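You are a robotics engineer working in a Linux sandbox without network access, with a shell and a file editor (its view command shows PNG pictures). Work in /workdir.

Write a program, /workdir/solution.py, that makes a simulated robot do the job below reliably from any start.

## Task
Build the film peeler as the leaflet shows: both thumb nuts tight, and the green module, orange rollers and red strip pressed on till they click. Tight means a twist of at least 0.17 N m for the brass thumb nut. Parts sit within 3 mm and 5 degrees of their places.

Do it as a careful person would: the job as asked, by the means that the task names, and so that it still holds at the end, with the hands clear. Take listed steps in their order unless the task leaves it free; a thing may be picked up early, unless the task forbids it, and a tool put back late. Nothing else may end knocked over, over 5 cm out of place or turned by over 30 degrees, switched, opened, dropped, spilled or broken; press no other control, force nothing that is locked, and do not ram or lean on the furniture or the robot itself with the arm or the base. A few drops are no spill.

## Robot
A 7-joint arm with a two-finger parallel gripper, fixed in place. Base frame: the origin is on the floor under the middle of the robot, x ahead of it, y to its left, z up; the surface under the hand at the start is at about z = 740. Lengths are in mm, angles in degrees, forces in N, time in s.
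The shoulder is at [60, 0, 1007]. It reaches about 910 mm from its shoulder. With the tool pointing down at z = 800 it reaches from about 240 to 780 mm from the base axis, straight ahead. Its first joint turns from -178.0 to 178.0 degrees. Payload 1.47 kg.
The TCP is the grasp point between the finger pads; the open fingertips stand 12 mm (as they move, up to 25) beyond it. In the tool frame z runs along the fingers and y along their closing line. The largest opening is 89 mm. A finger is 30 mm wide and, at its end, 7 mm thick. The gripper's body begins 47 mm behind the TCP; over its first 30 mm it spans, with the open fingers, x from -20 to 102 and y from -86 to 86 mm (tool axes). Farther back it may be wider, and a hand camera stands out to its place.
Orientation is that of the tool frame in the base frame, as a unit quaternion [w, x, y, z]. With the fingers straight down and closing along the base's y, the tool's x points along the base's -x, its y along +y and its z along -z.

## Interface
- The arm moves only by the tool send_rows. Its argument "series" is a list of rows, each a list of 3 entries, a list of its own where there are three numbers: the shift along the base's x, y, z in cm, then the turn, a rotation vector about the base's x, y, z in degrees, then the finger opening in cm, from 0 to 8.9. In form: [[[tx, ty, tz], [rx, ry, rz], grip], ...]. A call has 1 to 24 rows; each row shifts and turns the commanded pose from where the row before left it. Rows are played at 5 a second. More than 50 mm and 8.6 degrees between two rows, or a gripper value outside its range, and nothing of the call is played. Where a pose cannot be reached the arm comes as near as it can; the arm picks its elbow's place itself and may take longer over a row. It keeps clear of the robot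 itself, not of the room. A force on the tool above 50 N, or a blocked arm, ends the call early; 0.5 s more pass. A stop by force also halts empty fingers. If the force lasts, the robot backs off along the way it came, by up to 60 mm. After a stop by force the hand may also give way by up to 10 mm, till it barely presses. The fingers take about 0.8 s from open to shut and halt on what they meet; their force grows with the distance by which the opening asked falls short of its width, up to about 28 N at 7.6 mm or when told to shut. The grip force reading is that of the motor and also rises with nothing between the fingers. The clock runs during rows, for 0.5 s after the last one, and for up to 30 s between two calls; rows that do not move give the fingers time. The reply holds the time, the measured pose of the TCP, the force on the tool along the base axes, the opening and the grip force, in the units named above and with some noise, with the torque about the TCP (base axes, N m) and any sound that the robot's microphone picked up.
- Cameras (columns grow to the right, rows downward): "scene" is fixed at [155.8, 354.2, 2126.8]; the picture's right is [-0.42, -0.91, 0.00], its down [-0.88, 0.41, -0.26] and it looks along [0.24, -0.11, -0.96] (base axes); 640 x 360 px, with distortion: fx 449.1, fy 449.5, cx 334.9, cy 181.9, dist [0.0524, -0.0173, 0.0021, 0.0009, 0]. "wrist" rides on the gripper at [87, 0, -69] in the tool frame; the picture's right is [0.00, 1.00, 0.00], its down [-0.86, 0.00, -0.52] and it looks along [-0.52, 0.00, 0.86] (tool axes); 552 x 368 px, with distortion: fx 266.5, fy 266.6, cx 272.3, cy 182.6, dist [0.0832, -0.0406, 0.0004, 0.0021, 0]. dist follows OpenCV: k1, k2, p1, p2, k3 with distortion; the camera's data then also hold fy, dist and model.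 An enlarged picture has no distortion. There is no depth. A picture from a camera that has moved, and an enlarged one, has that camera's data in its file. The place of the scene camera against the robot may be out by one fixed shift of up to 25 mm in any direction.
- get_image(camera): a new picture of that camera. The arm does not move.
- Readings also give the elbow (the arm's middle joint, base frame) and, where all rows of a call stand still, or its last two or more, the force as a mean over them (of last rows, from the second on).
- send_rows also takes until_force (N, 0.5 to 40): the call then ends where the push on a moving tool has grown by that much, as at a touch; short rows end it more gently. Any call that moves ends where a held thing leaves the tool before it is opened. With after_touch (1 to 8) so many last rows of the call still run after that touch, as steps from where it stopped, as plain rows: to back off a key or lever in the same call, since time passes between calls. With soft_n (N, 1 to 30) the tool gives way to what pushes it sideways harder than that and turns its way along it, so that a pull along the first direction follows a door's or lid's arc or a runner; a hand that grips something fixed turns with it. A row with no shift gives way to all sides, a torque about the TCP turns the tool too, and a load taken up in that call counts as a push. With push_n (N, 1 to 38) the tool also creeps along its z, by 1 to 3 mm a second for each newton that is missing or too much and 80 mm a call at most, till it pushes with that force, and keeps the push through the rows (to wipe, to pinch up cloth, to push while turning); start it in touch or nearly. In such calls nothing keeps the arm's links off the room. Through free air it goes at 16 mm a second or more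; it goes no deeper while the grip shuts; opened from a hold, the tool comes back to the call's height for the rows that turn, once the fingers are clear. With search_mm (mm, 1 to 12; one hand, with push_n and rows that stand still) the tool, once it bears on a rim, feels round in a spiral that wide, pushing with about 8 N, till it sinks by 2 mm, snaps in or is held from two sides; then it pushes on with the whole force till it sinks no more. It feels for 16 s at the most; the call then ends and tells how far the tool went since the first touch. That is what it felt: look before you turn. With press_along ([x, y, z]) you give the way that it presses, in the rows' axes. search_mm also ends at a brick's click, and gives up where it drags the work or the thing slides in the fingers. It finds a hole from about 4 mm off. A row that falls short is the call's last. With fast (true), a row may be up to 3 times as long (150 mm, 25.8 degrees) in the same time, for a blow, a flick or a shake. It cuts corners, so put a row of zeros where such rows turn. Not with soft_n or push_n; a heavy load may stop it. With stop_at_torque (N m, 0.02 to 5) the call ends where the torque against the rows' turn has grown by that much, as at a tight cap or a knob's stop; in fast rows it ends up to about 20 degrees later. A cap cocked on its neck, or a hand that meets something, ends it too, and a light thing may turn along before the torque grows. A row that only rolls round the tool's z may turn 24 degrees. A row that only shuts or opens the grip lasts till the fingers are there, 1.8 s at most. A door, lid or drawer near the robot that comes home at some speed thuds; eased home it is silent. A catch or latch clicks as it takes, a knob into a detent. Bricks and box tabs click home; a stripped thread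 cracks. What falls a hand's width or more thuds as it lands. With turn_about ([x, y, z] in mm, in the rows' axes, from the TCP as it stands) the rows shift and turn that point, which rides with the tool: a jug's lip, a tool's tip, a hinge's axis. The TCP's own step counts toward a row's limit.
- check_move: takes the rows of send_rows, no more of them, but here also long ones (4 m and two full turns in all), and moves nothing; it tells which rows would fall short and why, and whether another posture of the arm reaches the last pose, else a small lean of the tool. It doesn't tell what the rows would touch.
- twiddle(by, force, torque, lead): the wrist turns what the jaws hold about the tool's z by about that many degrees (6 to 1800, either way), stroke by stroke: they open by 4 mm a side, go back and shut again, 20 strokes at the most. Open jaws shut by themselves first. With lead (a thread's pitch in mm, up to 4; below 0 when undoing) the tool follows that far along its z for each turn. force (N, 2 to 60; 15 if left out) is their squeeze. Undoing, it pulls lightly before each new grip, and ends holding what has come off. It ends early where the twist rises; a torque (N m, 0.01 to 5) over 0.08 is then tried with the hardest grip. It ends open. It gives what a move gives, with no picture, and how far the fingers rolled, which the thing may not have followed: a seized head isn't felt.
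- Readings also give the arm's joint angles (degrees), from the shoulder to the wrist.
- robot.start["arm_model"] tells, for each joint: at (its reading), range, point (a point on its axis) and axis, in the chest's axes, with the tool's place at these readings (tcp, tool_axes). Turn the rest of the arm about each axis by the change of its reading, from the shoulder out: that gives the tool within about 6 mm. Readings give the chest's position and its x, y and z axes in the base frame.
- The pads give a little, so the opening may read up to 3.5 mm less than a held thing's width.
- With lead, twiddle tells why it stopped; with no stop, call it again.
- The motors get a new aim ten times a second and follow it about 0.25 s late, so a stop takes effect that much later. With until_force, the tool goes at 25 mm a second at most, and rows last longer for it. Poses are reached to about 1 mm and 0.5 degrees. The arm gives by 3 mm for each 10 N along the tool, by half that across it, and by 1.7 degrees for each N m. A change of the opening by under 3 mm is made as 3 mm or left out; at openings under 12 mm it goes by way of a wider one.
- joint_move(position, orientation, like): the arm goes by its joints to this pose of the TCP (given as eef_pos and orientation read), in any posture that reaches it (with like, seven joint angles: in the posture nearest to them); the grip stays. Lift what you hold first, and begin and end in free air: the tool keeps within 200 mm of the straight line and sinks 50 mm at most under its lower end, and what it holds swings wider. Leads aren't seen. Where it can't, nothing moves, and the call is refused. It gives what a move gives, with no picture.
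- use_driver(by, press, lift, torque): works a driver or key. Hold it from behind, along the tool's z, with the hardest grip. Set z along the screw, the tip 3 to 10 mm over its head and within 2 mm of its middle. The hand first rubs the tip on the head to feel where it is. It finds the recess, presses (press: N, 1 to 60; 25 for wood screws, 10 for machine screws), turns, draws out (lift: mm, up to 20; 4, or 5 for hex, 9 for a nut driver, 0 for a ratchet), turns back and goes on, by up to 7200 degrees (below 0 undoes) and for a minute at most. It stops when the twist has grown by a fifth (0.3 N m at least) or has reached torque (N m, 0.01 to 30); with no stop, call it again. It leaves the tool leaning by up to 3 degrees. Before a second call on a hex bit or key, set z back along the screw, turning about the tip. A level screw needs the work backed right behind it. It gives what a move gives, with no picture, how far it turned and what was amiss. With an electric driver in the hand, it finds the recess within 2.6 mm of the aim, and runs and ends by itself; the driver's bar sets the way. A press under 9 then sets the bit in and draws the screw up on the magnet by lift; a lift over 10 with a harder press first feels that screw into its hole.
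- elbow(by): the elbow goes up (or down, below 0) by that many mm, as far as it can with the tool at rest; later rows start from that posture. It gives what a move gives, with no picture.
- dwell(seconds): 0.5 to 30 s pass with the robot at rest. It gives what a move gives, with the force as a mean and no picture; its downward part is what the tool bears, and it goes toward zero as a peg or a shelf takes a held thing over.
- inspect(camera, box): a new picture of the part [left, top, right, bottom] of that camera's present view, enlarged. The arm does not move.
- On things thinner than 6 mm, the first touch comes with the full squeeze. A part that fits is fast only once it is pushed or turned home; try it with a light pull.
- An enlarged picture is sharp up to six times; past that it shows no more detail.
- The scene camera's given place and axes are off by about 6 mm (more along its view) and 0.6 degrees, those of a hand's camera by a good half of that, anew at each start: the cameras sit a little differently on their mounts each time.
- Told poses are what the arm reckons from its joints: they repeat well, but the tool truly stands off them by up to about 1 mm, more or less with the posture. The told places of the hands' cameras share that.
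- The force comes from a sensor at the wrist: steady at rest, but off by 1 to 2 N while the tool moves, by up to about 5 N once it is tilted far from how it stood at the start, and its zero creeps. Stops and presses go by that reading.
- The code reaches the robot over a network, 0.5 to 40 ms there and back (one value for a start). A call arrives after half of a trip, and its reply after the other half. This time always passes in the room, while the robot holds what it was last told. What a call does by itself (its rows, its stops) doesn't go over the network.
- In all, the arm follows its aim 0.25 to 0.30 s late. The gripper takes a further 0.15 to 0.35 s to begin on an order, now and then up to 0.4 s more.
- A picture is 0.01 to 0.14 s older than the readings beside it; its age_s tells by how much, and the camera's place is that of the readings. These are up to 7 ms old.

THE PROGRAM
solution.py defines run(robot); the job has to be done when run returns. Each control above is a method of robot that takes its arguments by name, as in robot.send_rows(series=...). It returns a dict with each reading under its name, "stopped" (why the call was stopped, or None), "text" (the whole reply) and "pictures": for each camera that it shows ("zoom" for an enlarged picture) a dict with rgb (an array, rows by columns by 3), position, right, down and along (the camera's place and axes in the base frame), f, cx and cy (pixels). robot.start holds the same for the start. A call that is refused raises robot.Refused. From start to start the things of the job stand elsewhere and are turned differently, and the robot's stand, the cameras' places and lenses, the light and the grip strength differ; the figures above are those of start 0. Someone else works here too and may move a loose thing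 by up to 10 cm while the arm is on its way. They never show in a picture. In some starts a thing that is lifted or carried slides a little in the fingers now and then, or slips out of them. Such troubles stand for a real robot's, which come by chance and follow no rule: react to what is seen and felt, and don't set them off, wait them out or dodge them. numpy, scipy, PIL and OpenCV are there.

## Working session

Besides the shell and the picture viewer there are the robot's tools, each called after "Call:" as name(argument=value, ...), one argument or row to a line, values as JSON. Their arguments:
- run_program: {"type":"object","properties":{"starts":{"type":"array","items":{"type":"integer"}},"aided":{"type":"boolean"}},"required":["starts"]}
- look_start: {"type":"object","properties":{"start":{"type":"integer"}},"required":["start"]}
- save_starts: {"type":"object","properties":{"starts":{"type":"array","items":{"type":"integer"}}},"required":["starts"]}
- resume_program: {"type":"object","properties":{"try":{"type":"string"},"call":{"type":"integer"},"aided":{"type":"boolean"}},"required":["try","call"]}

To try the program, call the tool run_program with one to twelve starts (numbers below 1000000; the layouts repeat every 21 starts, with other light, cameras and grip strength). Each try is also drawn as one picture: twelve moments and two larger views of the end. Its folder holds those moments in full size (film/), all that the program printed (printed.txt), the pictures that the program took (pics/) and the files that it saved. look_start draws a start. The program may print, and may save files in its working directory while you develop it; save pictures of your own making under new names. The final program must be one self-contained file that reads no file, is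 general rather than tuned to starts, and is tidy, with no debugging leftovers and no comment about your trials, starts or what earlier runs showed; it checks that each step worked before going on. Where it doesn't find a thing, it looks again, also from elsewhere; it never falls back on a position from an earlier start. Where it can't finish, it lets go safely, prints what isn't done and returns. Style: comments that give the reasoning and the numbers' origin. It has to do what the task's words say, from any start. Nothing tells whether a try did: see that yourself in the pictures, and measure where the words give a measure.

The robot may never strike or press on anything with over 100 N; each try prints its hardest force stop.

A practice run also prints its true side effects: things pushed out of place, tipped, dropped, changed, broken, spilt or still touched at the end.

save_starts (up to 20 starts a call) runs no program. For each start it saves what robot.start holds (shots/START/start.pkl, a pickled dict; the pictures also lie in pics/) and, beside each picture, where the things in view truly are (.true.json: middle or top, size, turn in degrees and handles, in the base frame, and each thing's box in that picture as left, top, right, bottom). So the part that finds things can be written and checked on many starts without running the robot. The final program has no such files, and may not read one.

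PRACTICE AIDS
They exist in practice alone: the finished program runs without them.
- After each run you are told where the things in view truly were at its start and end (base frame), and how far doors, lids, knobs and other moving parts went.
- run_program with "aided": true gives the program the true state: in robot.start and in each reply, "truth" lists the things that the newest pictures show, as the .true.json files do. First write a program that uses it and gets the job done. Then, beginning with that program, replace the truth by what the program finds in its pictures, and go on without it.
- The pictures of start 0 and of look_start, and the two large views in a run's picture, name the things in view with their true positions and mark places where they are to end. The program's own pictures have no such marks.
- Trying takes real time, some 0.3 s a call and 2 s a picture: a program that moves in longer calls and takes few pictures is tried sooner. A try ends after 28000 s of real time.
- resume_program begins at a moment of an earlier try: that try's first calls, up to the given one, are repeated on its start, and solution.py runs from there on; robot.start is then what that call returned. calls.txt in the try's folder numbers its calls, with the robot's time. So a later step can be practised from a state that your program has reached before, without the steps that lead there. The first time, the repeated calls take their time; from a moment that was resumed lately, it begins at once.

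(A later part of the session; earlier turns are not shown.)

```bash
cd /workdir; cat src/h_carry.py src/i_look.py
```

```text
# ---------------------------------------------------------------------------
# Moving about, taking and setting down.
# ---------------------------------------------------------------------------

class Carrier:
    def __init__(self, robot):
        self.arm = Arm(robot)
        self.room = None
        self.held = None        # the part in the fingers, in the tool's axes
        self.grip = None        # how it was taken
        self.lost = None        # a part that has to be looked for, where it last was

    @property
    def carried(self):
        return Thing(self.held.kind, self.arm.tool @ self.held.pose)

    @property
    def is_gripping(self):
        """The pads give by up to 3.5 mm."""
        return self.arm.opening == 0 and -3.5 < self.arm.gap - self.grip.hold.width < 1.5

    def bodies(self, tool):
        """The hand and what it holds, with the tool at that pose."""
        if self.held:
            return self.room.hand(tool, self.arm.gap) + [(self.held.kind.shape, tool @ self.held.pose)]
        return self.room.hand(tool, self.arm.opening)

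    def above(self, tool, height):
        """The pose raised as far as needed to have hand and part that high above the table."""
        return raised(tool, max(0.0, self.room.level + height - lowest(self.bodies(tool))))

    def rise(self, height):
        goal = self.above(self.arm.aim, height)
        if apart(goal, self.arm.aim) > 0.5:
            self.arm.move(drawn_in(goal), 30)

    def clear_height(self, tool):
        """The least z of the TCP, from the pose's own up, with 8 mm of room all round.

        Parts are carried low, so that one that slips does not fall far. The empty hand stays
        above any part that may have been put in its way.
        """
        tool = self.above(tool, 20 if self.held else 55)
        for extra in range(0, 166, 15):
            if self.room.clearance(self.bodies(drawn_in(raised(tool, extra))), enough=8) >= 8:
                return tool[2, 3] + extra
        return np.inf

    def travel(self, goal):
        """Swings round to goal, over what lies in the way, or round it on the robot's side."""
        if self.arm.is_twisted and not self.held:
            self.untwist()
        start, speed = self.arm.aim, 25 if self.held else 38
        shares, ends = eased(start, goal, speed), (start[2, 3], goal[2, 3])
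        for detour in (0, 60, 120):
            route = [at_height(nearer(tool, detour * np.sin(np.pi * share)), min(ends))
                     for share, tool in zip(shares, swung(start, goal, shares))]
            heights = np.array([self.clear_height(tool) for tool in route])
            if np.isfinite(heights[1:-1]).all():
                break
        heights[np.isinf(heights)] = max(*ends, self.room.level + 200)
        heights[[0, -1]] = np.maximum(heights[[0, -1]], ends)
        # One hump, a step wider than the obstacles, with slopes of 45 degrees.
        heights = maximum_filter1d(heights, 3)
        heights = np.minimum(np.maximum.accumulate(heights), np.maximum.accumulate(heights[::-1])[::-1])
        run = np.cumsum([0] + [max(apart(a, b), 3 * angle_between(a, b))
                               for a, b in zip(route, route[1:])])
        route = [drawn_in(at_height(tool, (heights - np.abs(run - here)).max()))
                 for tool, here in zip(route, run)]
        self.arm.play(straight(start, route[0], speed) + route[1:] + straight(route[-1], goal, speed))

    def untwist(self):
        """Straightens the arm high up and near the robot, as the hand swings wide on the way."""
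        with suppress(Trouble):
            self.rise(200)
        heading = bearing(self.arm.aim[:3, 3])
        spot = apply(flat(*SHOULDER[:2], self.room.level, heading), (450, 0, 260))
        with suppress(Trouble):
            self.arm.unwind(pose(spot, attitude(heading)))

    def take(self, grip):
        """Shuts the fingers on a part, from the stand-off before it."""
        arm, room, name = self.arm, self.room, grip.thing.kind.name
        room.forget(grip.thing)
        self.grip, self.lost, arm.opening = grip, grip.thing, grip.opening
        arm.move(backed(grip.tool, 30))
        touched = arm.feel(grip.tool, 3, 4)
        arrived = not touched or apart(arm.tool, grip.tool) < 2.5
        if arrived:
            if touched:
                arm.move(raised(arm.aim, 1))
            arm.grip(0)
        if not self.is_gripping:
            gap = arm.gap
            if gap > 2:         # with nothing there, the part was moved and the grip is not to blame
                room.failures.append(grip.tool)
            self.let_go(grip.opening)
            raise Trouble(f"the fingers shut to {gap} mm at the {name}" if arrived
                          else f"the fingers met something on their way to the {name}")
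        place = inv(arm.tool) @ grip.tool @ grip.in_hand
        place[1, 3] = grip.in_hand[1, 3]                    # the fingers centre it between them
        self.held, self.lost = Thing(grip.thing.kind, place), None

    def let_go(self, opening):
        self.held = None
        self.arm.grip(opening)
        self.arm.move(backed(self.arm.aim, 45), 20)

    def lose(self):
        """Opens the hand where it is; the part will have to be looked for."""
        self.lost = self.carried
        self.let_go(max(self.grip.opening, self.arm.gap + 4))

    def lift_off(self):
        """On the peeler a part may be caught on a pin, so it is drawn up clear of them gently."""
        goal = self.above(self.arm.aim, PLATE + PIN_TOP + 5)
        if self.room.on_the_peeler(self.carried.middle) and self.arm.feel(goal, 9, 3):
            self.room.failures.append(self.grip.tool)
            self.lose()
            raise Trouble(f"the {self.lost.kind.name} is caught")

    def set_down(self, tool, there):
        """Sets the held part on the table, by touch, since it may have slid in the fingers."""
        self.lift_off()
        self.travel(raised(tool, 12))
        self.arm.feel(raised(tool, -4), 2, 1.2)
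        self.let_go(self.grip.opening + 4)
        if self.room.stands(there):
            self.room.loose.append(there)
        else:
            self.lost = there   # on its side it may roll

    def withdraw(self):
        """Lowers what is still held on to what is under it, and takes the hand away."""
        with suppress(Trouble):
            if self.held and self.is_gripping:
                self.arm.feel(raised(self.arm.aim, self.room.level - 3 - lowest(
                    self.bodies(self.arm.aim))), 3, 2)
        with suppress(Trouble):
            if self.held:
                self.lose()
            self.rise(200)


# ---------------------------------------------------------------------------
# Looking for things.
# ---------------------------------------------------------------------------

TABLE = 740.0           # its height as the task gives it, good enough to find the base
# Roll and tilt of the tool for looking at a spot: three that differ most, then ones for far spots.
VIEWS = ((-70, 0), (0, 40), (70, 0), (0, 0), (-35, 20), (35, 20), (-30, 45), (30, 45), (0, 60),
         (-20, 60), (20, 60), (-120, 0), (120, 0))


def viewpoint(target, heading, tilt, far):
    """The tool's pose in which the camera looks at target from that far."""
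    rot = attitude(heading, tilt)
    return pose(target - rot @ apply(MOUNT, (0, 0, far)), rot)


def overhead(x, y, z, tilt):
    """The tool's pose with the camera at that place; at a tilt of 31 it looks straight down."""
    rot = attitude(bearing((x, y)), tilt)
    return drawn_in(pose(np.array([x, y, z]) - rot @ MOUNT[:3, 3], rot))


class Finder(Carrier):
    def find_base(self):
        self.arm.unwind(overhead(560, 0, TABLE + 450, 22))
        for x, y in ((560, 0), (560, 220), (560, -220), (650, 100), (480, -100)):
            self.arm.move(overhead(x, y, TABLE + 450, 22))
            picture = self.arm.picture()
            tint = picture.table_tint()
            picture.sort_colours(tint, TABLE)
            found = [base for base in detect(picture, BASE, TABLE) if base.score > 0.7]
            if found:
                return max(found, key=lambda base: base.score), tint
        raise Trouble("the base is nowhere to be seen")

    def calibrate(self, base):
        """The camera sits some millimetres and up to a degree off its told place. The base is
        measured from six sides; only the right correction makes all six agree."""
        sights, corners = [], BASE.shape.corners[::8]
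        for heading, tilt, far in ((0, 30, 300), (-70, 0, 240), (-50, 35, 210),
                                   (0, 0, 200), (50, 35, 210), (70, 0, 240)):
            self.arm.move(viewpoint(apply(base.pose, (0, 0, 15)), heading, tilt, far))
            picture = self.arm.enlarged(self.arm.picture(), base.corners, 15)
            seen = fit([picture], base, (10, 10, 8, 2, 2, 4), 14)
            seen = fit([picture], seen, (10, 10, 8, 2, 2, 4), 1.5)
            if seen.score > 0.6:
                sights.append((picture, picture.pixels(apply(seen.pose, corners))))
        if len(sights) < 4:
            raise Trouble("the base could not be measured")

        def misses(values, plate):
            place = base.pose @ nudge(values[6:])
            return np.concatenate([
                (picture.project(apply(inv(picture.told @ nudge(values[:6])) @ place, corners))
                 - pixels).ravel() / picture.scale(place[:3, 3]) for picture, pixels in sights]
                + [[30 * (place[2, 3] - z) for z in plate]])

        def solve(*plate):
            values = least_squares(misses, np.zeros(12), args=(plate,)).x
            return nudge(values[:6]), Thing(BASE, base.pose @ nudge(values[6:]))

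        self.arm.camera_error, base = solve(self.feel_plate(solve()[1]))
        return base

    def feel_plate(self, base):
        """The plate's height by a light touch on its bare back corner: pictures tell depth worst,
        and the fingertips have to be right to a millimetre."""
        spot = base.pose @ pose((-62, 38, fingertip(0)), attitude(90))
        self.arm.opening = 0
        self.arm.move(raised(spot, 80))
        self.arm.move(raised(spot, 5))
        touched = self.arm.feel(raised(spot, -4), 2, 0.7)
        height = self.arm.tool[2, 3] - 25
        self.arm.move(raised(spot, 80))
        if not touched:
            raise Trouble("the base is not felt where it is seen")
        return height

    def survey(self, shift=0.0):
        """Looks over the table round the base, from above all that stands on it."""
        room, pictures = self.room, []
        self.arm.opening = WIDEST
        self.rise(290)
        for x, y, tilt in ((720, 110, 34), (680, 330, 36), (500, 300, 18), (500, 0, 18),
                           (500, -300, 18), (680, -330, 36), (720, -110, 34)):
            self.arm.move(overhead(x - abs(shift), room.base.pose[1, 3] + y + shift,
                                   room.level + 410, tilt))
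            pictures.append(self.arm.picture())
            room.update(pictures[-1])
        for picture in pictures:
            room.carve(picture)
        return pictures

    def views(self, spot, far):
        """Pictures of a spot, one side after the other."""
        room, self.arm.opening = self.room, WIDEST
        tools = [viewpoint(spot, bearing(spot) + roll, tilt, far) for roll, tilt in VIEWS]
        tools = [tool for tool in tools
                 if in_reach(tool) and room.clearance(room.hand(tool, WIDEST), enough=10) >= 10]
        for tool in sorted(sorted(tools, key=lambda tool: bend_of(tool) < 5)[:3], key=roll_of):
            self.travel(tool)
            picture = self.arm.picture()
            picture.sort_colours(room.tint, room.level)
            yield picture

    def look_round(self, kind, spot):
        """How a part lies at a spot, or None if there is none."""
        room, size, pictures, zooms = self.room, kind.shape.size.max(), [], []
        for picture in self.views(spot, 190 + 0.7 * size):
            pictures.append(picture)
            zooms.append(self.arm.enlarged(picture, spot[None], size / 2 + 22))
        seated = [Thing(kind, room.base.pose @ seat) for seat in room.vacant(kind)]
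        return locate(pictures, zooms, kind, spot, room.things, room.level, seated) if zooms else None

    def examine(self, kind, spots, done):
        """Looks round the first spots that are not yet done, till it has found a part."""
        for spot in spots:
            if len(done) < 5 and all(norm((spot - other)[:2]) > 15 for other in done):
                done.append(spot)
                thing = self.look_round(kind, spot)
                if thing:
                    self.room.enter(thing)
                    return True
        return False

    def search(self):
        """Finds the lost part: from high up by its colour, then from close by."""
        room, kind, last, done = self.room, self.lost.kind, self.lost.middle, []
        last[2] = room.level + (PLATE + 20 if room.on_the_peeler(last) else 10)
        self.rise(150)
        for picture in self.views(last, 350):
            room.strike_off(picture)
            spots = sorted(room.strangers(picture, kind), key=lambda spot: norm(spot - last))
            if self.examine(kind, spots[:2], done):
                break
        else:
            self.examine(kind, [last], [])
        self.lost = None

    def measure(self, picture, thing):
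        """A loose part's exact place, or None if a close look shows that it does not lie so."""
        zoom = self.arm.enlarged(picture, thing.corners, 8)
        others = [other for other in self.room.things if other is not thing]
        guesses = [thing] + ([] if thing.all_round else half_turns(thing)[:2])
        seen = max((fit([zoom], guess, LYING, 3, others) for guess in guesses),
                   key=lambda seen: seen.evidence)
        if seen.score > 0.4 if thing.all_round else seen.score > 0.55 and self.room.stands(seen):
            return replace(seen, all_round=thing.all_round)
        return None
```

```bash
cd /workdir; cat src/j_job.py; cat dev/z_debug.py
```

```text
# ---------------------------------------------------------------------------
# The job.
# ---------------------------------------------------------------------------

TIGHT = 0.24            # N m: the 0.17 asked for, with a margin for the wrist sensor's error
SETBACKS = 8            # how often one step of the leaflet may go wrong


class Impasse(Exception):
    """The job cannot be finished."""


class Job(Finder):
    def choose(self, kind):
        """A grip on the next part of a kind. First comes one that has fallen, as it may be in the
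        way; then one that can be fitted at once, the surest and nearest first."""
        room = self.room
        for shift in (50, -50, None):
            parts = sorted(room.loose_of(kind), key=lambda thing: apart(thing.pose, room.base.pose)
                           + 3000 * max(0, 0.75 - thing.score))
            grips = itertools.chain(
                (plan_grip(room, thing) for thing in parts if not room.stands(thing)),
                (best_grip(room, fitting_grips(thing, None)) for thing in parts),
                (plan_grip(room, thing) for thing in parts))
            grip = next(filter(None, grips), None)
            if grip or not room.vacant(kind):
                return grip
            if shift:
                pictures = self.survey(shift)
                if len(room.loose_of(kind)) < len(room.vacant(kind)):
                    self.examine(kind, [spot for picture in pictures
                                        for spot in room.strangers(picture, kind)], [])
        raise Impasse(f"no {kind.name} that can be gripped is to be seen")

    def approach(self, grip):
        """Brings the hand before a part and looks again, since it may have been moved meanwhile.
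        Returns the corrected grip, or None if another has to be chosen."""
        room, kind = self.room, grip.thing.kind
        self.arm.opening = grip.opening
        self.travel(backed(grip.tool, STAND_OFF))
        picture, count = self.arm.picture(), len(room.loose_of(kind))
        room.update(picture)
        near = [thing for thing in room.loose_of(kind) if norm(thing.middle - grip.thing.middle) < 15]
        if not near:
            self.lost = grip.thing if len(room.loose_of(kind)) < count else None
            return None
        seen = self.measure(picture, near[0])
        room.forget(near[0])
        if not seen:
            self.lost = near[0]
            return None
        room.loose.append(seen)
        room.carve(picture)
        again = plan_grip(room, seen, grip.tool)
        if again and angle_between(again.tool, grip.tool) < 21 and apart(again.tool, grip.tool) < 20:
            return again
        return None

    def pick(self, kind):
        """Takes a part as it is held for fitting; one that lies badly is first set down better.
        Returns False if it turns out that none is needed any more."""
        for _ in range(12):
            if self.lost:
                self.search()
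            grip = self.room.vacant(kind) and self.choose(kind)
            if not grip:
                return False
            grip = self.approach(grip)
            if grip and grip.fits:
                self.take(grip)
                return True
            if grip:
                place = resting_place(self.room, grip, grip.thing.middle)
                self.take(grip)
                self.set_down(*place)
        raise Trouble(f"the {kind.name} could not be taken")

    def sight(self):
        """Measures the base and the held part from one place, so that the camera's errors
        cancel; the part may have slid in the fingers."""
        room, picture = self.room, self.arm.picture()
        expected = Thing(self.held.kind, picture.tool @ self.held.pose)
        zoom = self.arm.enlarged(picture, expected.corners, 8)
        turn = bool(expected.kind.period)
        # One view tells depth poorly, so height and lean are only set free if it did slide.
        part = fit([zoom], expected, (3, 3, 0, 0, 0, turn), 5, room.peeler)
        if apart(part.pose, expected.pose) > 1.2 or part.score < 0.6:
            part = fit([zoom], expected, (3, 3, 3, 4, 4, turn), 7, room.peeler)
            part = fit([zoom], part, (3, 3, 3, 4, 4, turn), 1.5, room.peeler)
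        base = fit([picture], room.base, (2, 2, 0.3, 0, 0, 1), 2.5, room.peeler[1:] + [part])
        if part.score < 0.4 or base.score < 0.4:
            raise Trouble(f"the {part.kind.name} is not to be made out over its place")
        room.base = base
        self.held = Thing(part.kind, inv(zoom.tool) @ part.pose)

    def tool_at(self, seat, height):
        """The tool's pose that has the held part that high above its seat."""
        return self.room.base.pose @ raised(seat, height) @ inv(self.held.pose)

    def height(self, seat):
        return (inv(self.room.base.pose @ seat) @ self.carried.pose)[2, 3]

    def bring(self):
        """Brings the held part over a seat, unless it has fallen on to one; returns that seat."""
        kind, place = self.held.kind, inv(self.room.base.pose) @ self.carried.pose
        turns = np.arange(0, 360, kind.period) if kind.period else (0, yaw_of(place))
        seats = [[seat @ flat(0, 0, 0, turn) for turn in turns] for seat in self.room.vacant(kind)]
        for seat in itertools.chain(*seats):
            if (norm((seat - place)[:2, 3]) < 2.5 and place[2, 3] < kind.mouth
                    and angle_between(seat, place) < 3):
                return seat
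        seat = min(seats[0] if kind.period else seats[0][:1],
                   key=lambda seat: abs(roll_of(self.tool_at(seat, 0))))
        self.lift_off()
        self.travel(self.tool_at(seat, kind.mouth - seat[2, 3] + 10))
        return seat

    def lower(self, seat):
        """Lowers the held part on to its seat; where it lands on a rim, it feels for the hole."""
        arm, kind = self.arm, self.held.kind
        mouth = kind.mouth - seat[2, 3]
        # A loose fit drops all the way and a click fit to within 2 mm; a nut meets its thread 5.5 mm
        # up. Each limit lies between that and the height of the rim.
        home = 8.5 if kind is NUT else 2.5 if kind.clicks else 6
        for _ in range(3):
            touched = False
            if self.height(seat) > mouth:
                self.sight()
                arm.move(self.tool_at(seat, mouth + 3), 10)
                touched = arm.feel(self.tool_at(seat, max(mouth - 6, -4)), 3, 1)
            if not touched:
                arm.feel(self.tool_at(seat, -4), 4, 2)
            note("   lowered", round(self.height(seat), 2))
            for radius in (2, 3):
                if self.is_gripping and self.height(seat) > home:
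                    arm.push(30 if kind.clicks else 8, search_mm=radius)
                    note("   searched", round(self.height(seat), 2))
            if not self.is_gripping:
                raise Trouble(f"the {kind.name} is no longer in the fingers")
            if self.height(seat) <= home:
                return
            arm.feel(raised(arm.aim, mouth + 10 - self.height(seat)), 9, 3)
        raise Trouble(f"the {kind.name} does not go down on to its place")

    def press(self, seat, clicks):
        """Pushes the held part home, no harder than it takes; push fits need 6 to 30 N."""
        for force in (12, 20, 30, 36):
            if self.arm.clicks > clicks:
                return
            # The arm gives by 3 mm for each 10 N.
            self.arm.feel(raised(self.arm.aim, -3 - force / 2.5), force, 1)
        if self.arm.clicks == clicks and self.height(seat) > 1.5:
            raise Trouble(f"the {self.held.kind.name} does not click")

    def tighten(self):
        """Runs the nut down its 1 mm thread, till the twist has stopped it twice in a row."""
        stops = 0
        for _ in range(8):
            stop = self.arm.call("twiddle", by=90 if stops else 1800, force=15, torque=TIGHT,
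                                 lead=1.0)["stopped"] or ""
            stops = stops + 1 if "torque asked" in stop else 0
            if stops == 2:
                return
            if "nothing" in stop:
                break
        self.lose()
        raise Trouble("the thumb nut does not come tight")

    def check(self, part):
        """Whether a part that was just let go sits on its seat, within the task's 3 mm and 5
        degrees. One picture mostly tells; in doubt it is looked at from all round."""
        room, picture = self.room, self.arm.picture()
        seen = fit([self.arm.enlarged(picture, part.corners, 8)], part,
                   (0.5, 0.5, 5, 2, 2, 2 * bool(part.kind.period)), 4, room.peeler)
        if seen.score > 0.55 and alike(seen, part, 5, 4) and (seen.pose - part.pose)[2, 3] < 2.2:
            return True
        self.lost = part
        self.rise(150)
        seen = self.look_round(part.kind, part.middle)
        self.lost = None if seen else part
        if seen and not alike(seen, part, 3, 5):
            room.enter(seen)
        return bool(seen) and alike(seen, part, 3, 5)

    def insert(self):
        kind, clicks = self.held.kind, self.arm.clicks
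        seat = self.bring()
        self.lower(seat)
        if kind.clicks:
            self.press(seat, clicks)
        if kind is NUT:
            self.tighten()
        note("   home", round(self.height(seat), 2))
        self.let_go(max(self.grip.opening, self.arm.gap))
        if not self.check(Thing(kind, self.room.base.pose @ seat)):
            raise Trouble(f"the {kind.name} does not sit on its place")
        self.room.fitted.append(Thing(kind, seat))

    def recover(self):
        """After a step that went wrong: sets aside what is still held, to take it afresh."""
        if self.held and self.is_gripping:
            grip = replace(self.grip, in_hand=self.held.pose)
            self.set_down(*resting_place(self.room, grip, self.carried.middle))
            self.room.follow_base(next(self.views(self.room.base.middle, 350)))
        elif self.held:
            self.lose()

    def build(self):
        base, tint = self.find_base()
        self.room = Room(self.calibrate(base), tint)
        self.survey()
        for kind in LEAFLET_ORDER:
            setbacks = 0
            while self.room.vacant(kind):
                try:
                    self.recover()
                    if self.pick(kind):
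                        self.insert()
                except Trouble as trouble:
                    print(f"Setback: {trouble}.")
                    setbacks += 1
                    if setbacks > SETBACKS:
                        raise


def run(robot):
    job = Job(robot)
    try:
        job.build()
        print("The film peeler is built.")
    except (Trouble, Impasse) as reason:
        left = [kind.name for kind in LEAFLET_ORDER if not job.room or job.room.vacant(kind)]
        print(f"Stopped: {reason}. Not done: {', '.join(left)}.")
    finally:
        if job.room:
            job.withdraw()


# ----- development logging -----
import time as _time, pickle as _pickle, traceback as _tb, builtins as _bi
np.set_printoptions(precision=2, suppress=True, linewidth=200)
_log = open('log.txt', 'w', buffering=1); _n = [0]; _job = [None]
def _say(*a): _bi.print(*a, file=_log)
def print(*a): _say('P', *a); _bi.print(*a)
def note(*a): _say('N', *a)
def _six(T): return np.r_[T[:3, 3], turn_of(T[:3, :3])]
class _Robot:
    def __init__(s, r): s.r = r; s.start = r.start; s.Refused = r.Refused
    def __getattr__(s, name):
        def f(**k):
            r = getattr(s.r, name)(**k); _n[0] += 1
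            if name in ('get_image', 'inspect'): _say(' #%d %s' % (_n[0], name)); return r
            known = ('time_s', 'eef_pos', 'orientation', 'force:', 'ft_torque', 'finger_gap', 'grip_force', 'joint', 'elbow', 'chest')
            extra = [l for l in r['text'].split('\n') if not l.startswith(known + ('stopped', 'mean force'))]
            o = {a: b for a, b in k.items() if a not in ('series', 'position', 'orientation', 'like')}
            _say(' #%d %s%s t%.0f' % (_n[0], name[:4], len(k['series']) if 'series' in k else '', r.get('time_s', 0)), o or '', r.get('eef_pos'), 'F', r.get('force'), 'g', r.get('finger_gap'), 'j', [round(a) for a in r.get('joint angles', [])], ('STOP ' + r['stopped'].replace('stopped in ', '').replace('the force on the tool changed by as much as was asked', 'touch').split('; the commanded')[0]) if r['stopped'] else '', extra or '')
            return r
        return f
_fit = fit; _quiet = [0]
def _draw(p, out, others, name):
    im = (255 * (p.rgb[..., ::-1] / 255.) ** .75).astype(np.uint8).copy()
    if out:
        for u in visible_edges(p, out, others)[1]: cv2.circle(im, tuple((u * 16).astype(int)), 14, (255, 0, 255), -1, cv2.LINE_AA, 4)
    cv2.imwrite(name + '.jpg', im)
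def fit(pictures, thing, spread, reach, others=()):
    out = _fit(pictures, thing, spread, reach, others); p = pictures[0]
    if not p.colours and _job[0] is not None and not _quiet[0]:
        piv = flat(*thing.pose[:3, 3], yaw_of(thing.pose))
        _say('  fit', thing.kind.name, _six(inv(piv) @ out.pose @ inv(thing.pose) @ piv), 'score %.2f n%d l%.0f' % (out.score, out.edges, lean_of(thing.pose)))
        name = 'fit_%04d_%s' % (_n[0], thing.kind.name.split()[-1])
        if _last[0] == name and spread is LYING and out.evidence < _last[1]: return out
        _last[:] = name, out.evidence
        _draw(p, out, others, name)
        _pickle.dump(dict(told=p.told, error=p.error, gap=_job[0].arm.gap, kind=thing.kind.name, start=thing.pose, out=out.pose, spread=spread, reach=reach, others=[(o.kind.name, o.pose) for o in others]), open(name + '.pkl', 'wb'))
    return out
_last = [None, 0]
_locate = locate
def locate(pictures, zooms, kind, spot, known, level, hints):
    _quiet[0] = 1; out = _locate(pictures, zooms, kind, spot, known, level, hints); _quiet[0] = 0
    for i, z in enumerate(zooms): _draw(z, out, known, 'loc_%04d_%d' % (_n[0], i))
    return out
def _state(s):
    r = s.room; L = lambda ts: [(t.kind.name, t.pose, t.score, t.edges, t.all_round) for t in ts if t]
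    _pickle.dump(dict(error=s.arm.camera_error, base=r.base.pose, tint=r.tint, fitted=L(r.fitted), loose=L(r.loose), lost=L([s.lost]), failures=r.failures, views=[p.number for p, _ in r.views]), open('state_%04d.pkl' % _n[0], 'wb'))
_pic = Arm._picture
def _numbered(s, *a): p = _pic(s, *a); p.number = _n[0]; return p
Arm._picture = _numbered
def _wrap(cls, name, before=None, after=None):
    g = getattr(cls, name)
    def f(s, *a, **k):
        if before: _say(name.upper(), before(s, *a, **k))
        t = _time.process_time(); r = g(s, *a, **k)
        if after: _say(name, '->', after(s, r), 'cpu%.0f' % (_time.process_time() - t))
        return r
    setattr(cls, name, f)
_th = lambda t: t and '%s(%.0f,%.0f,%.0f y%.0f l%.0f s%.2f)' % (t.kind.name.split()[-1], *t.pose[:3, 3], yaw_of(t.pose), lean_of(t.pose), t.score)
_gr = lambda g: g and '%s %s w%g at%g op%d tilt%.0f roll%.0f end%d left%d cost%.1f' % (_th(g.thing), 'FIT' if g.fits else 'FETCH', g.hold.width, g.hold.at[0], g.opening, 180 - lean_of(g.tool), roll_of(g.tool), g.ending, g.turns_left, g.cost)
_wrap(Job, 'calibrate', after=lambda s, r: (_six(s.arm.camera_error), _six(r.pose), lean_of(r.pose).round(2)))
_wrap(Job, 'survey', after=lambda s, r: [_th(t) for t in sorted(s.room.loose, key=lambda t: t.kind.name)])
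_wrap(Job, 'choose', after=lambda s, r: (_state(s), _gr(r))[1])
_wrap(Job, 'approach', after=lambda s, r: 'ok' if r else 'AGAIN lost=%s' % _th(s.lost))
_wrap(Job, 'take', before=lambda s, g: _gr(g))
_wrap(Job, 'set_down', before=lambda s, tool, there: (_th(there), round(roll_of(tool))))
_wrap(Job, 'insert', before=lambda s: s.held.kind.name)
_wrap(Job, 'search', before=lambda s: (_state(s), _th(s.lost))[1])
_wrap(Job, 'look_round', before=lambda s, k, spot: (_state(s), spot)[1], after=lambda s, r: _th(r))
_wrap(Job, 'untwist', before=lambda s: '')
_wrap(Job, 'lose', before=lambda s: '')
_wrap(Job, 'feel_plate', before=lambda s, b: (_six(b.pose),), after=lambda s, r: r)
_init = Job.__init__
def _i(s, r): _job[0] = s; _init(s, r)
Job.__init__ = _i
_run = run
def run(robot):
    t = _time.time()
    try: _run(_Robot(robot))
    except Exception: _say(_tb.format_exc()); raise
    finally: _say('real', round(_time.time() - t), 'cpu', round(_time.process_time()))
```

```bash
cd /workdir; cat src/d_vision.py
```

```text
# ---------------------------------------------------------------------------
# Pictures: colours find a thing, its edges tell where exactly it is.
# ---------------------------------------------------------------------------

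COLOURS = ("table", "pale", "black", "blue", "green", "red", "orange", "brass", "steel", None)
LYING = (10, 10, 0, 0, 0, 20)           # the spread for fitting a thing that can only slide and turn


def square(size):
    return np.ones((int(size) | 1, int(size) | 1), np.uint8)


def grow(mask, pixels):
    return cv2.dilate(mask.astype(np.uint8), square(2 * pixels + 1)) > 0


def shrink(mask, pixels):
    return ~grow(~mask, pixels)


class Picture:
    """A picture of the wrist camera; error is how the camera truly sits off its told place."""

    def __init__(self, data, error, gap):
        self.rgb = np.asarray(data["rgb"])
        self.size = np.array(self.rgb.shape[1::-1])
        axes = np.c_[data["right"], data["down"], data["along"]]
        self.told = pose(data["position"], Rotation.from_matrix(axes).as_matrix())
        self.error = error
        self.tool = self.told @ inv(MOUNT)
        self.fingers = finger_shape(round(gap))
        self.focus = np.array([data["f"], data.get("fy", data["f"])])
        self.centre = np.array([data["cx"], data["cy"]])
        self.dist = np.asarray(data.get("dist", np.zeros(5)), float)
        self.colours = {}

    @property
    def camera(self):
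        return self.told @ self.error

    @property
    def eye(self):
        return self.camera[:3, 3]

    def project(self, seen):
        """Pixels of points in the camera's axes; what is far out of view stays out."""
        x, y = np.moveaxis(seen[..., :2] / np.maximum(seen[..., 2:], 1.0), -1, 0)
        if self.dist.any():
            k1, k2, p1, p2, _ = self.dist
            r2 = np.minimum(x * x + y * y, 1.8)
            radial = 1 + k1 * r2 + k2 * r2 * r2
            x, y = (x * radial + 2 * p1 * x * y + p2 * (r2 + 2 * x * x),
                    y * radial + 2 * p2 * x * y + p1 * (r2 + 2 * y * y))
        return np.clip(np.stack([x, y], -1) * self.focus + self.centre, -4000, 4000)

    def pixels(self, points):
        return self.project(apply(inv(self.camera), points))

    def shows(self, pixels, border=0):
        return ((pixels >= border) & (pixels <= self.size - 1 - border)).all(1)

    def scale(self, point):
        """Pixels per mm at a point."""
        return self.focus[0] / max(apply(inv(self.camera), point)[2], 1.0)

    def onto(self, pixels, z):
        """Where the sight lines through pixels meet the level z."""
        lens = np.diag([*self.focus, 1.0])
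        lens[:2, 2] = self.centre
        ideal = cv2.undistortPoints(np.asarray(pixels, float)[:, None], lens, self.dist)[:, 0]
        rays = np.c_[ideal, np.ones(len(ideal))] @ self.camera[:3, :3].T
        return self.eye + rays * ((z - self.eye[2]) / np.minimum(rays[:, 2], -0.05))[:, None]

    def paint(self, *bodies):
        """What bodies on a bare table would look like, as indices into COLOURS."""
        canvas = np.zeros(self.rgb.shape[:2], np.uint8)
        solids = [(apply(place, solid.corners), COLOURS.index(solid.colour))
                  for shape, place in bodies for solid in shape.solids]
        for corners, colour in sorted(solids, key=lambda solid: solid[0][:, 2].mean()):
            hull = cv2.convexHull((self.pixels(corners) * 8).round().astype(np.int32))
            cv2.fillConvexPoly(canvas, hull, colour, shift=3)
        return canvas

    @cached_property
    def open_view(self):
        """The pixels that the fingers do not cover."""
        return ~grow(self.paint((self.fingers, self.tool)) > 0, 5)

    @cached_property
    def contrast(self):
        """The square root evens out the grain between dark and bright areas."""
        return cv2.GaussianBlur(np.sqrt(self.rgb.astype(np.float32) + 4) * 16, (0, 0), 0.7)

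    def tones(self):
        """Redness, blueness and brightness as logarithms, so that shade changes only the last."""
        log = np.log(cv2.GaussianBlur(self.rgb.astype(np.float32), (0, 0), 0.8) + 8)
        return log[..., 0] - log[..., 1], log[..., 2] - log[..., 1], log.mean(2)

    def table_tint(self):
        """The bluish table fills most of a picture taken from above; it is the white reference."""
        red, blue, _ = (tone[self.open_view] for tone in self.tones())
        bluer = blue - red / 2 > np.percentile(blue - red / 2, 50)
        return np.median(red[bluer]), np.median(blue[bluer])

    def sort_colours(self, tint, level):
        """Masks by colour; the limits lie between the tones that the parts show."""
        red, blue, light = self.tones()
        red, blue = red - tint[0], blue - tint[1]
        cool = cv2.GaussianBlur(blue - red / 2, (0, 0), 1.0)
        strong = np.maximum(np.abs(red), np.abs(blue)) > 0.2
        plain = (np.abs(cool) < 0.036) & (np.abs(red) < 0.07) & self.open_view
        scale = self.focus[0] / (self.eye[2] - level)
        smooth = cv2.medianBlur(light, 5)
        usual = np.percentile(light[plain], 60) if plain.any() else light.max()
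        # Shade is soft and wide; black things are dark against their own surroundings.
        around = cv2.morphologyEx(np.minimum(smooth, usual), cv2.MORPH_CLOSE, square(90 * scale))
        dark = light - np.maximum(around, usual - 0.5) < -0.38
        gleam = light - cv2.morphologyEx(smooth, cv2.MORPH_OPEN, square(30 * scale)) > 0.3
        table = plain & ~dark
        grey = ~strong & ~dark & ((cool < -0.036) | gleam)
        wide = cv2.morphologyEx((~table).astype(np.uint8), cv2.MORPH_OPEN, square(32 * scale))
        masks = {
            "table": table,
            "black": dark & ~strong,
            "pale": grey,
            "steel": grey & (wide == 0),
            "blue": blue - red > 0.16,
            "green": (red < -0.12) & (blue < -0.05),
            "red": (red > 0.35) & (blue > -0.38 * red),
            "orange": (red > 0.2) & (blue <= -0.38 * red) & (blue > -2.3 * red),
            "brass": (blue < -0.3) & (blue <= -2.3 * red) & (red > -0.1),
        }
        self.colours = {name: mask & self.open_view for name, mask in masks.items()}

    def find_edges(self, pixels, normals, span):
        """How far along each normal the best edge within span lies, and how strong it is."""
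        steps = np.arange(-span - 1.5, span + 1.51, 0.5)
        tangents = normals[:, ::-1] * [-1, 1]
        line = pixels[:, None] + normals[:, None] * steps[None, :, None]
        profile = np.mean([cv2.remap(self.contrast, (line + side * tangents[:, None]).astype(
            np.float32), None, cv2.INTER_CUBIC, borderMode=cv2.BORDER_REPLICATE)
            for side in (-1.2, 0, 1.2)], axis=0)
        slope = np.linalg.norm(profile[:, 2:] - profile[:, :-2], axis=2)
        before, here, after = slope[:, :-2], slope[:, 1:-1], slope[:, 2:]
        peaks = here * ((here >= after) & (here > before))
        steps = steps[2:-2]
        best = np.arange(len(pixels)), (peaks * np.exp(-(steps / span) ** 2)).argmax(1)
        bend = np.minimum(before[best] - 2 * here[best] + after[best], -1e-3)
        between = np.clip(0.25 * (before[best] - after[best]) / bend, -0.25, 0.25)
        return steps[best[1]] + between, peaks[best]

    def grain(self, blur):
        """For each pixel the way that the edges run there, as a doubled angle; short if faint."""
        soft = cv2.GaussianBlur(self.contrast, (0, 0), blur)
        dx, dy = (cv2.Sobel(soft, cv2.CV_32F, *order) * blur / 4.8 for order in ((1, 0), (0, 1)))
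        energy = (dx * dx + dy * dy).sum(2) + 5.0 ** 2
        return np.dstack([(dx * dx - dy * dy).sum(2), 2 * (dx * dy).sum(2)]) / energy[..., None]


def sample(image, pixels):
    return cv2.remap(image, pixels.astype(np.float32), None, cv2.INTER_LINEAR)


def agreement(grain, pixels, normals):
    """For each row of pixels, the share that lies on edges with these normals."""
    x, y = np.moveaxis(normals, -1, 0)
    wanted = np.stack([x * x - y * y, 2 * x * y], -1) / (x * x + y * y + 1e-9)[..., None]
    return np.maximum((sample(grain, pixels) * wanted).sum(2), 0).mean(1)


def visible_edges(picture, thing, others):
    """The thing's edge points in view: in its own axes, as pixels, and their normals there."""
    shape, camera = thing.kind.shape, inv(picture.camera) @ thing.pose
    eye = inv(camera)[:3, 3]
    points, tangents = shape.edges(eye)
    pixels = picture.project(apply(camera, points))
    along = picture.project(apply(camera, points + 0.1 * tangents)) - pixels
    length = np.linalg.norm(along, axis=1) + 1e-9
    seen = picture.shows(pixels, 4) & (length > 0.02 * picture.scale(thing.pose[:3, 3]))
    seen[seen] = ~shape.hides(points[seen], eye, -0.3)
    for screen, place in [(picture.fingers, picture.tool)] + [other.body for other in others]:
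        relative = inv(place) @ thing.pose
        seen[seen] = ~screen.hides(apply(relative, points[seen]), apply(relative, eye), 0.3)
    return points[seen], pixels[seen], (along[:, ::-1] * [1, -1] / length[:, None])[seen]


def slide_onto_edges(picture, thing, reach, others):
    """The thing shifted sideways, by up to reach, to where its outline matches best."""
    points, pixels, normals = visible_edges(picture, thing, others)
    if len(points) < 8:
        return thing
    middle = apply(thing.pose, points.mean(0))
    scale = picture.scale(middle)
    some = slice(None, None, len(points) // 200 + 1)
    step = max(1.0, scale * max(0.35, reach / 20))
    count = int(np.ceil(reach * scale / step))
    shifts = step * np.array(list(itertools.product(range(-count, count + 1), repeat=2)))
    shift = shifts[agreement(picture.grain(0.6 * step), pixels[some] + shifts[:, None],
                             normals[some]).argmax()]
    moved = picture.onto(picture.pixels(middle[None]) + shift, middle[2])[0] - middle
    return Thing(thing.kind, pose(moved) @ thing.pose)


def fit(pictures, thing, spread, reach, others=()):
    """Lays the thing's edges on those in the pictures.

    spread tells how far it may well be off along and about each level axis and the upright
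    (0: not at all), reach how far off its edges are looked for. The score is the share of its
    visible edges that the pictures show where they should be.
    """
    spread = np.array(spread, float)
    free, pivot = np.flatnonzero(spread), flat(*thing.pose[:3, 3], yaw_of(thing.pose))
    start, six = inv(pivot) @ thing.pose, np.zeros(6)
    if reach > 1.5 and len(pictures) == 1:
        slid = slide_onto_edges(pictures[0], thing, reach, others)
        six[:2] = (inv(pivot) @ slid.pose)[:2, 3] * (spread[:2] > 0)
    score = 0.0
    for span in (0.6 * reach, 0.4 * reach, 1.2, 0.8, 0.5, 0.4):
        thing, matches, count = Thing(thing.kind, pivot @ nudge(six) @ start), [], 0
        for picture in pictures:
            points, pixels, normals = visible_edges(picture, thing, others)
            count += len(points)
            if len(points):
                scale = picture.scale(apply(thing.pose, points.mean(0)))
                width = max(1.5, min(span, reach) * scale)
                offsets, strength = picture.find_edges(pixels, normals, width)
                good = strength > 4
                # An edge is good to 0.25 pixels, the shapes to 0.1 mm.
                noise = np.hypot(0.25, 0.1 * scale) / np.minimum(1, strength[good] / 20)
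                matches.append((picture, points[good], normals[good], noise, width,
                                (pixels + normals * offsets[:, None])[good]))
        if sum(len(match[1]) for match in matches) < 8:
            return Thing(thing.kind, thing.pose, 0.0)

        def misses(six):
            place = pivot @ nudge(six) @ start
            return np.concatenate([((picture.pixels(apply(place, points)) - found) * normals).sum(1)
                                   for picture, points, normals, _, _, found in matches])

        noise = np.concatenate([match[3] for match in matches])
        width = np.concatenate([np.full(len(match[1]), match[4]) for match in matches])
        miss = misses(six)
        slopes = np.array([(misses(six + 1e-3 * np.eye(6)[i]) - miss) * 1e3 for i in free]).T
        for _ in range(4):
            # Neighbouring points err together, so all count as some 30 separate ones.
            weight = min(1, 30 / len(miss)) / noise ** 2 / (1 + (miss / (0.35 * width)) ** 2)
            prior = 1 / spread[free] ** 2
            change = -np.linalg.solve(slopes.T @ (slopes * weight[:, None]) + np.diag(prior),
                                      slopes.T @ (weight * miss) + prior * six[free])
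            six[free] += change
            miss = miss + slopes @ change
        score = (np.abs(miss) < 0.55 * width).sum() / count
    return Thing(thing.kind, pivot @ nudge(six) @ start, score, count)


def likeness(picture, thing):
    """The share of the thing that is in view, and how well the colours in and round it match."""
    painted, colours = picture.paint(thing.body), picture.colours
    whole = painted > 0
    if not whole.any():
        return 0.0, 0.0
    in_view = picture.shows(picture.pixels(thing.corners)).mean() * picture.open_view[whole].mean()
    hits = []
    for colour in {solid.colour for solid in thing.kind.shape.solids} - {None}:
        area = (painted == COLOURS.index(colour)) & picture.open_view
        if area.any():
            hits.append((area.sum() ** 0.5, grow(colours[colour], 1)[area].mean()))
    ring = grow(whole, 7) & ~grow(whole, 4) & picture.open_view
    if not hits or not ring.any():
        return in_view, 0.0
    weights, shares = zip(*hits)
    return in_view, np.average(shares, weights=weights) * min(1, colours["table"][ring].mean() / 0.6)


def guesses(picture, kind, level):
    """Poses worth trying, for each patch of the kind's colour that is of about its size."""
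    length, width = np.sort(kind.shape.size[:2])[::-1]
    top = level + PLATE if kind is BASE else level + 0.6 * kind.shape.size[2]
    joined = cv2.morphologyEx(picture.colours[kind.colour].astype(np.uint8), cv2.MORPH_CLOSE,
                              square(3))
    for contour in cv2.findContours(joined, cv2.RETR_LIST, cv2.CHAIN_APPROX_NONE)[0]:
        if len(contour) < 14 or cv2.contourArea(contour, oriented=True) > 0:
            continue
        spots = picture.onto(contour[:, 0], top)[:, :2].astype(np.float32)
        middle, sides, angle = cv2.minAreaRect(spots)
        angle += 90 * (sides[1] > sides[0])
        spare = 0.7 * kind.shape.size[2] + 8
        if not (0.6 * length < max(sides) < length + spare
                and 0.4 * width < min(sides) < width + spare):
            continue
        # A long thing may be partly hidden, so it is also laid against either end of the patch.
        missing = (length - max(sides)) / 2
        shifts = (0, -missing, missing) if length > 100 and abs(missing) > 4 else (0,)
        turns = np.arange(0, kind.period or 1, 180 if length > 40 else 30)
        z = level + PLATE if kind is BASE else level
        yield [flat(*middle, z, angle) @ flat(shift, 0, 0, turn)
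               for shift in shifts for turn in turns]


def detect(picture, kind, level):
    """The things of a kind that stand on the table in a picture."""
    found = []
    for poses in guesses(picture, kind, level):
        if max(likeness(picture, Thing(kind, place))[1] for place in poses[:2] + poses[-2:]) < 0.3:
            continue
        trials = []
        for place in poses:
            thing = fit([picture], Thing(kind, place), LYING, 8 if kind is BASE else 4)
            in_view, match = likeness(picture, thing)
            if in_view > 0.6 and match > 0.6 and thing.score > 0.35:
                trials.append(Thing(kind, thing.pose, in_view * (match + thing.score) / 2))
        found += sorted(trials, key=lambda thing: thing.score)[-1:]
    return found


def unexplained(picture, known):
    """For each colour, its pixels that the known things do not account for."""
    painted = picture.paint(*(thing.body for thing in known))
    painted[painted == COLOURS.index("steel")] = COLOURS.index("pale")
    anything = painted == COLOURS.index(None)
    return {colour: picture.colours[colour] & ~grow(
        anything | (painted == COLOURS.index("pale" if colour == "steel" else colour)), 2)
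        for colour in COLOURS[1:-1]}


def likely_poses(pictures, zooms, kind, spot, known, level, hints):
    """Poses near spot, in any attitude, that fill the part's colour and lie along edges.

    A swarm of random poses climbs to ever better ones; each hilltop is returned once.
    """
    shape, middle, patches = kind.shape, np.mean(kind.shape.bounds, axis=0), []
    for picture in pictures:
        new = unexplained(picture, known)
        own = shrink(grow(new[kind.colour], 8), 8)              # bridges labels and hubs
        # A point may be hidden behind something else, but it cannot lie before bare table.
        patch = np.max([0.3 * ~picture.colours["table"], 0.55 * np.any([*new.values()], 0), own], 0)
        patches.append(sum(cv2.GaussianBlur(patch, (0, 0), blur) for blur in (1, 7)) / 2)
    grains = [sum(zoom.grain(max(0.8, blur * zoom.scale(spot))) for blur in (0.3, 0.8)) / 2
              for zoom in zooms]

    def merit(turns, places):
        rots, total = turns.as_matrix().transpose(0, 2, 1), 0
        cloud = (shape.filling - middle) @ rots + places[:, None]
        for picture, patch, zoom, grain in zip(pictures, patches, zooms, grains):
            aspect = (turns.inv().apply(zoom.eye - places) @ DIRECTIONS.T).argmax(1)
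            points, tangents = shape.aspects[:, aspect]
            points = (points - middle) @ rots + places[:, None]
            pixels = zoom.pixels(points)
            normals = (zoom.pixels(points + tangents @ rots) - pixels)[..., ::-1] * [1, -1]
            total += sample(patch, picture.pixels(cloud)).mean(1) + agreement(grain, pixels, normals)
        return total / len(pictures) - 0.04 * np.maximum(0, level - cloud[..., 2].min(1))

    # Most things come to rest on a face, so every other pose starts on one and only turns on it.
    random, count = np.random.default_rng(0), 600
    quaternions, freedom = random.normal(size=(count, 4)), np.ones((count, 3))
    quaternions[::2] = np.resize(Rotation.create_group("O").as_quat(), (count // 2, 4))
    freedom[::2] = Z
    turns = Rotation.from_rotvec(random.uniform(-4, 4, (count, 1)) * Z) * Rotation.from_quat(quaternions)
    places = spot + random.normal(size=(count, 3)) * [5, 5, 10]
    merits = merit(turns, places)
    for step in np.geomspace(1, 0.06, 120):
        new_turns = Rotation.from_rotvec(random.normal(size=(count, 3)) * freedom * 0.35 * step) * turns
        new_places = places + random.normal(size=(count, 3)) * 6 * step
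        new_merits = merit(new_turns, new_places)
        better = (new_merits > merits)[:, None]
        turns = Rotation.from_quat(np.where(better, new_turns.as_quat(), turns.as_quat()))
        places, merits = np.where(better, new_places, places), np.maximum(merits, new_merits)
    things = [Thing(kind, pose(places[i], turns[i].as_matrix()) @ pose(-middle), merits[i])
              for i in np.argsort(-merits)[:count // 3]]
    for thing in half_turns(things[0]) + hints:
        score = merit(Rotation.from_matrix([thing.pose[:3, :3]]), thing.middle[None])[0]
        things.append(replace(thing, score=score))
    found = []
    for thing in sorted(things, key=lambda thing: -thing.score):
        if not any(alike(thing, other) for other in found):
            found.append(thing)
    return found


def alike(one, other, shift=8.0, turn=30.0):
    """Whether two readings of a part are the same within limits, given its symmetry."""
    relative, period = inv(one.pose) @ other.pose, one.kind.period
    return (norm(one.middle - other.middle) < shift and lean_of(relative) < turn
            and (not period or abs(wrap(yaw_of(relative), period)) < turn))


def half_turns(thing):
    """The other ways round in which the widest section of a part fills the same space."""
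    kind, corners = thing.kind, thing.kind.shape.corners
    middle = Z * corners[corners[:, 0] > corners[:, 0].max() - 1, 2].mean()
    axes = (Z, X, Y) if kind.period == 360 else () if kind is BAR else (X,)
    return [replace(thing, pose=thing.pose @ pose(middle, spin(180 * axis)) @ pose(-middle))
            for axis in axes]


def locate(pictures, zooms, kind, spot, known, level, hints):
    """A part that lies anyhow near spot, from pictures from several sides, or None."""
    near = [thing for thing in known if norm(thing.middle - spot) < 220]
    sight = unit(np.mean([unit(zoom.eye - spot) for zoom in zooms], axis=0))
    found = []
    for guess in likely_poses(pictures, zooms, kind, spot, known, level, hints)[:10]:
        thing = fit(zooms, guess, (3, 3, 3, 15, 15, 15), 4, near)
        thing = fit(zooms, thing, (3, 3, 3, 15, 15, 15), 2, near)
        # The views disagree by up to a millimetre, so each judges after a small shift of its own.
        thing.score = np.mean([fit([zoom], thing, np.ones(6), 1.5, near).score for zoom in zooms])
        # Lean and depth are the least sure, so a part that nearly lies on a face, or on the
        # table, is taken to do so; and that is likelier than that it leans on something.
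        rest = settled(thing)
        lies_flat = np.abs(np.sort(rest.corners[:, 2]) - np.sort(thing.corners[:, 2])).max() < 2.5
        thing = rest if lies_flat else thing
        sunk = level - thing.corners[:, 2].min()
        if sunk > -3:
            thing.pose = pose(sight * sunk / sight[2]) @ thing.pose
        pierces = any(other.kind.shape.gap(apply(inv(other.pose), thing.corners)) < -4
                      for other in near)
        merit = thing.evidence + guess.score / 2 + 0.12 * lies_flat - 0.2 * pierces
        note("   c", guess.middle - spot, round(lean_of(guess.pose)), round(guess.score, 2), "->", thing.middle - spot, round(lean_of(thing.pose)), round(thing.score, 2), thing.edges, round(merit, 2), lies_flat, pierces)
        if thing.score > 0.55 and sunk < 9 and not any(coincide(thing, other) for other in near):
            found.append((merit, replace(thing, all_round=True)))
    return max(found, key=lambda pair: pair[0])[1] if found else None


def coincide(thing, other):
    """Whether a reading is that of a known thing, or lies in one (a 3 mm pin may run through it)."""
    return (other.kind is thing.kind and norm(other.middle - thing.middle) < 8
            or other.kind.shape.gap(apply(inv(other.pose), thing.middle[None])) < -3.2)
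```

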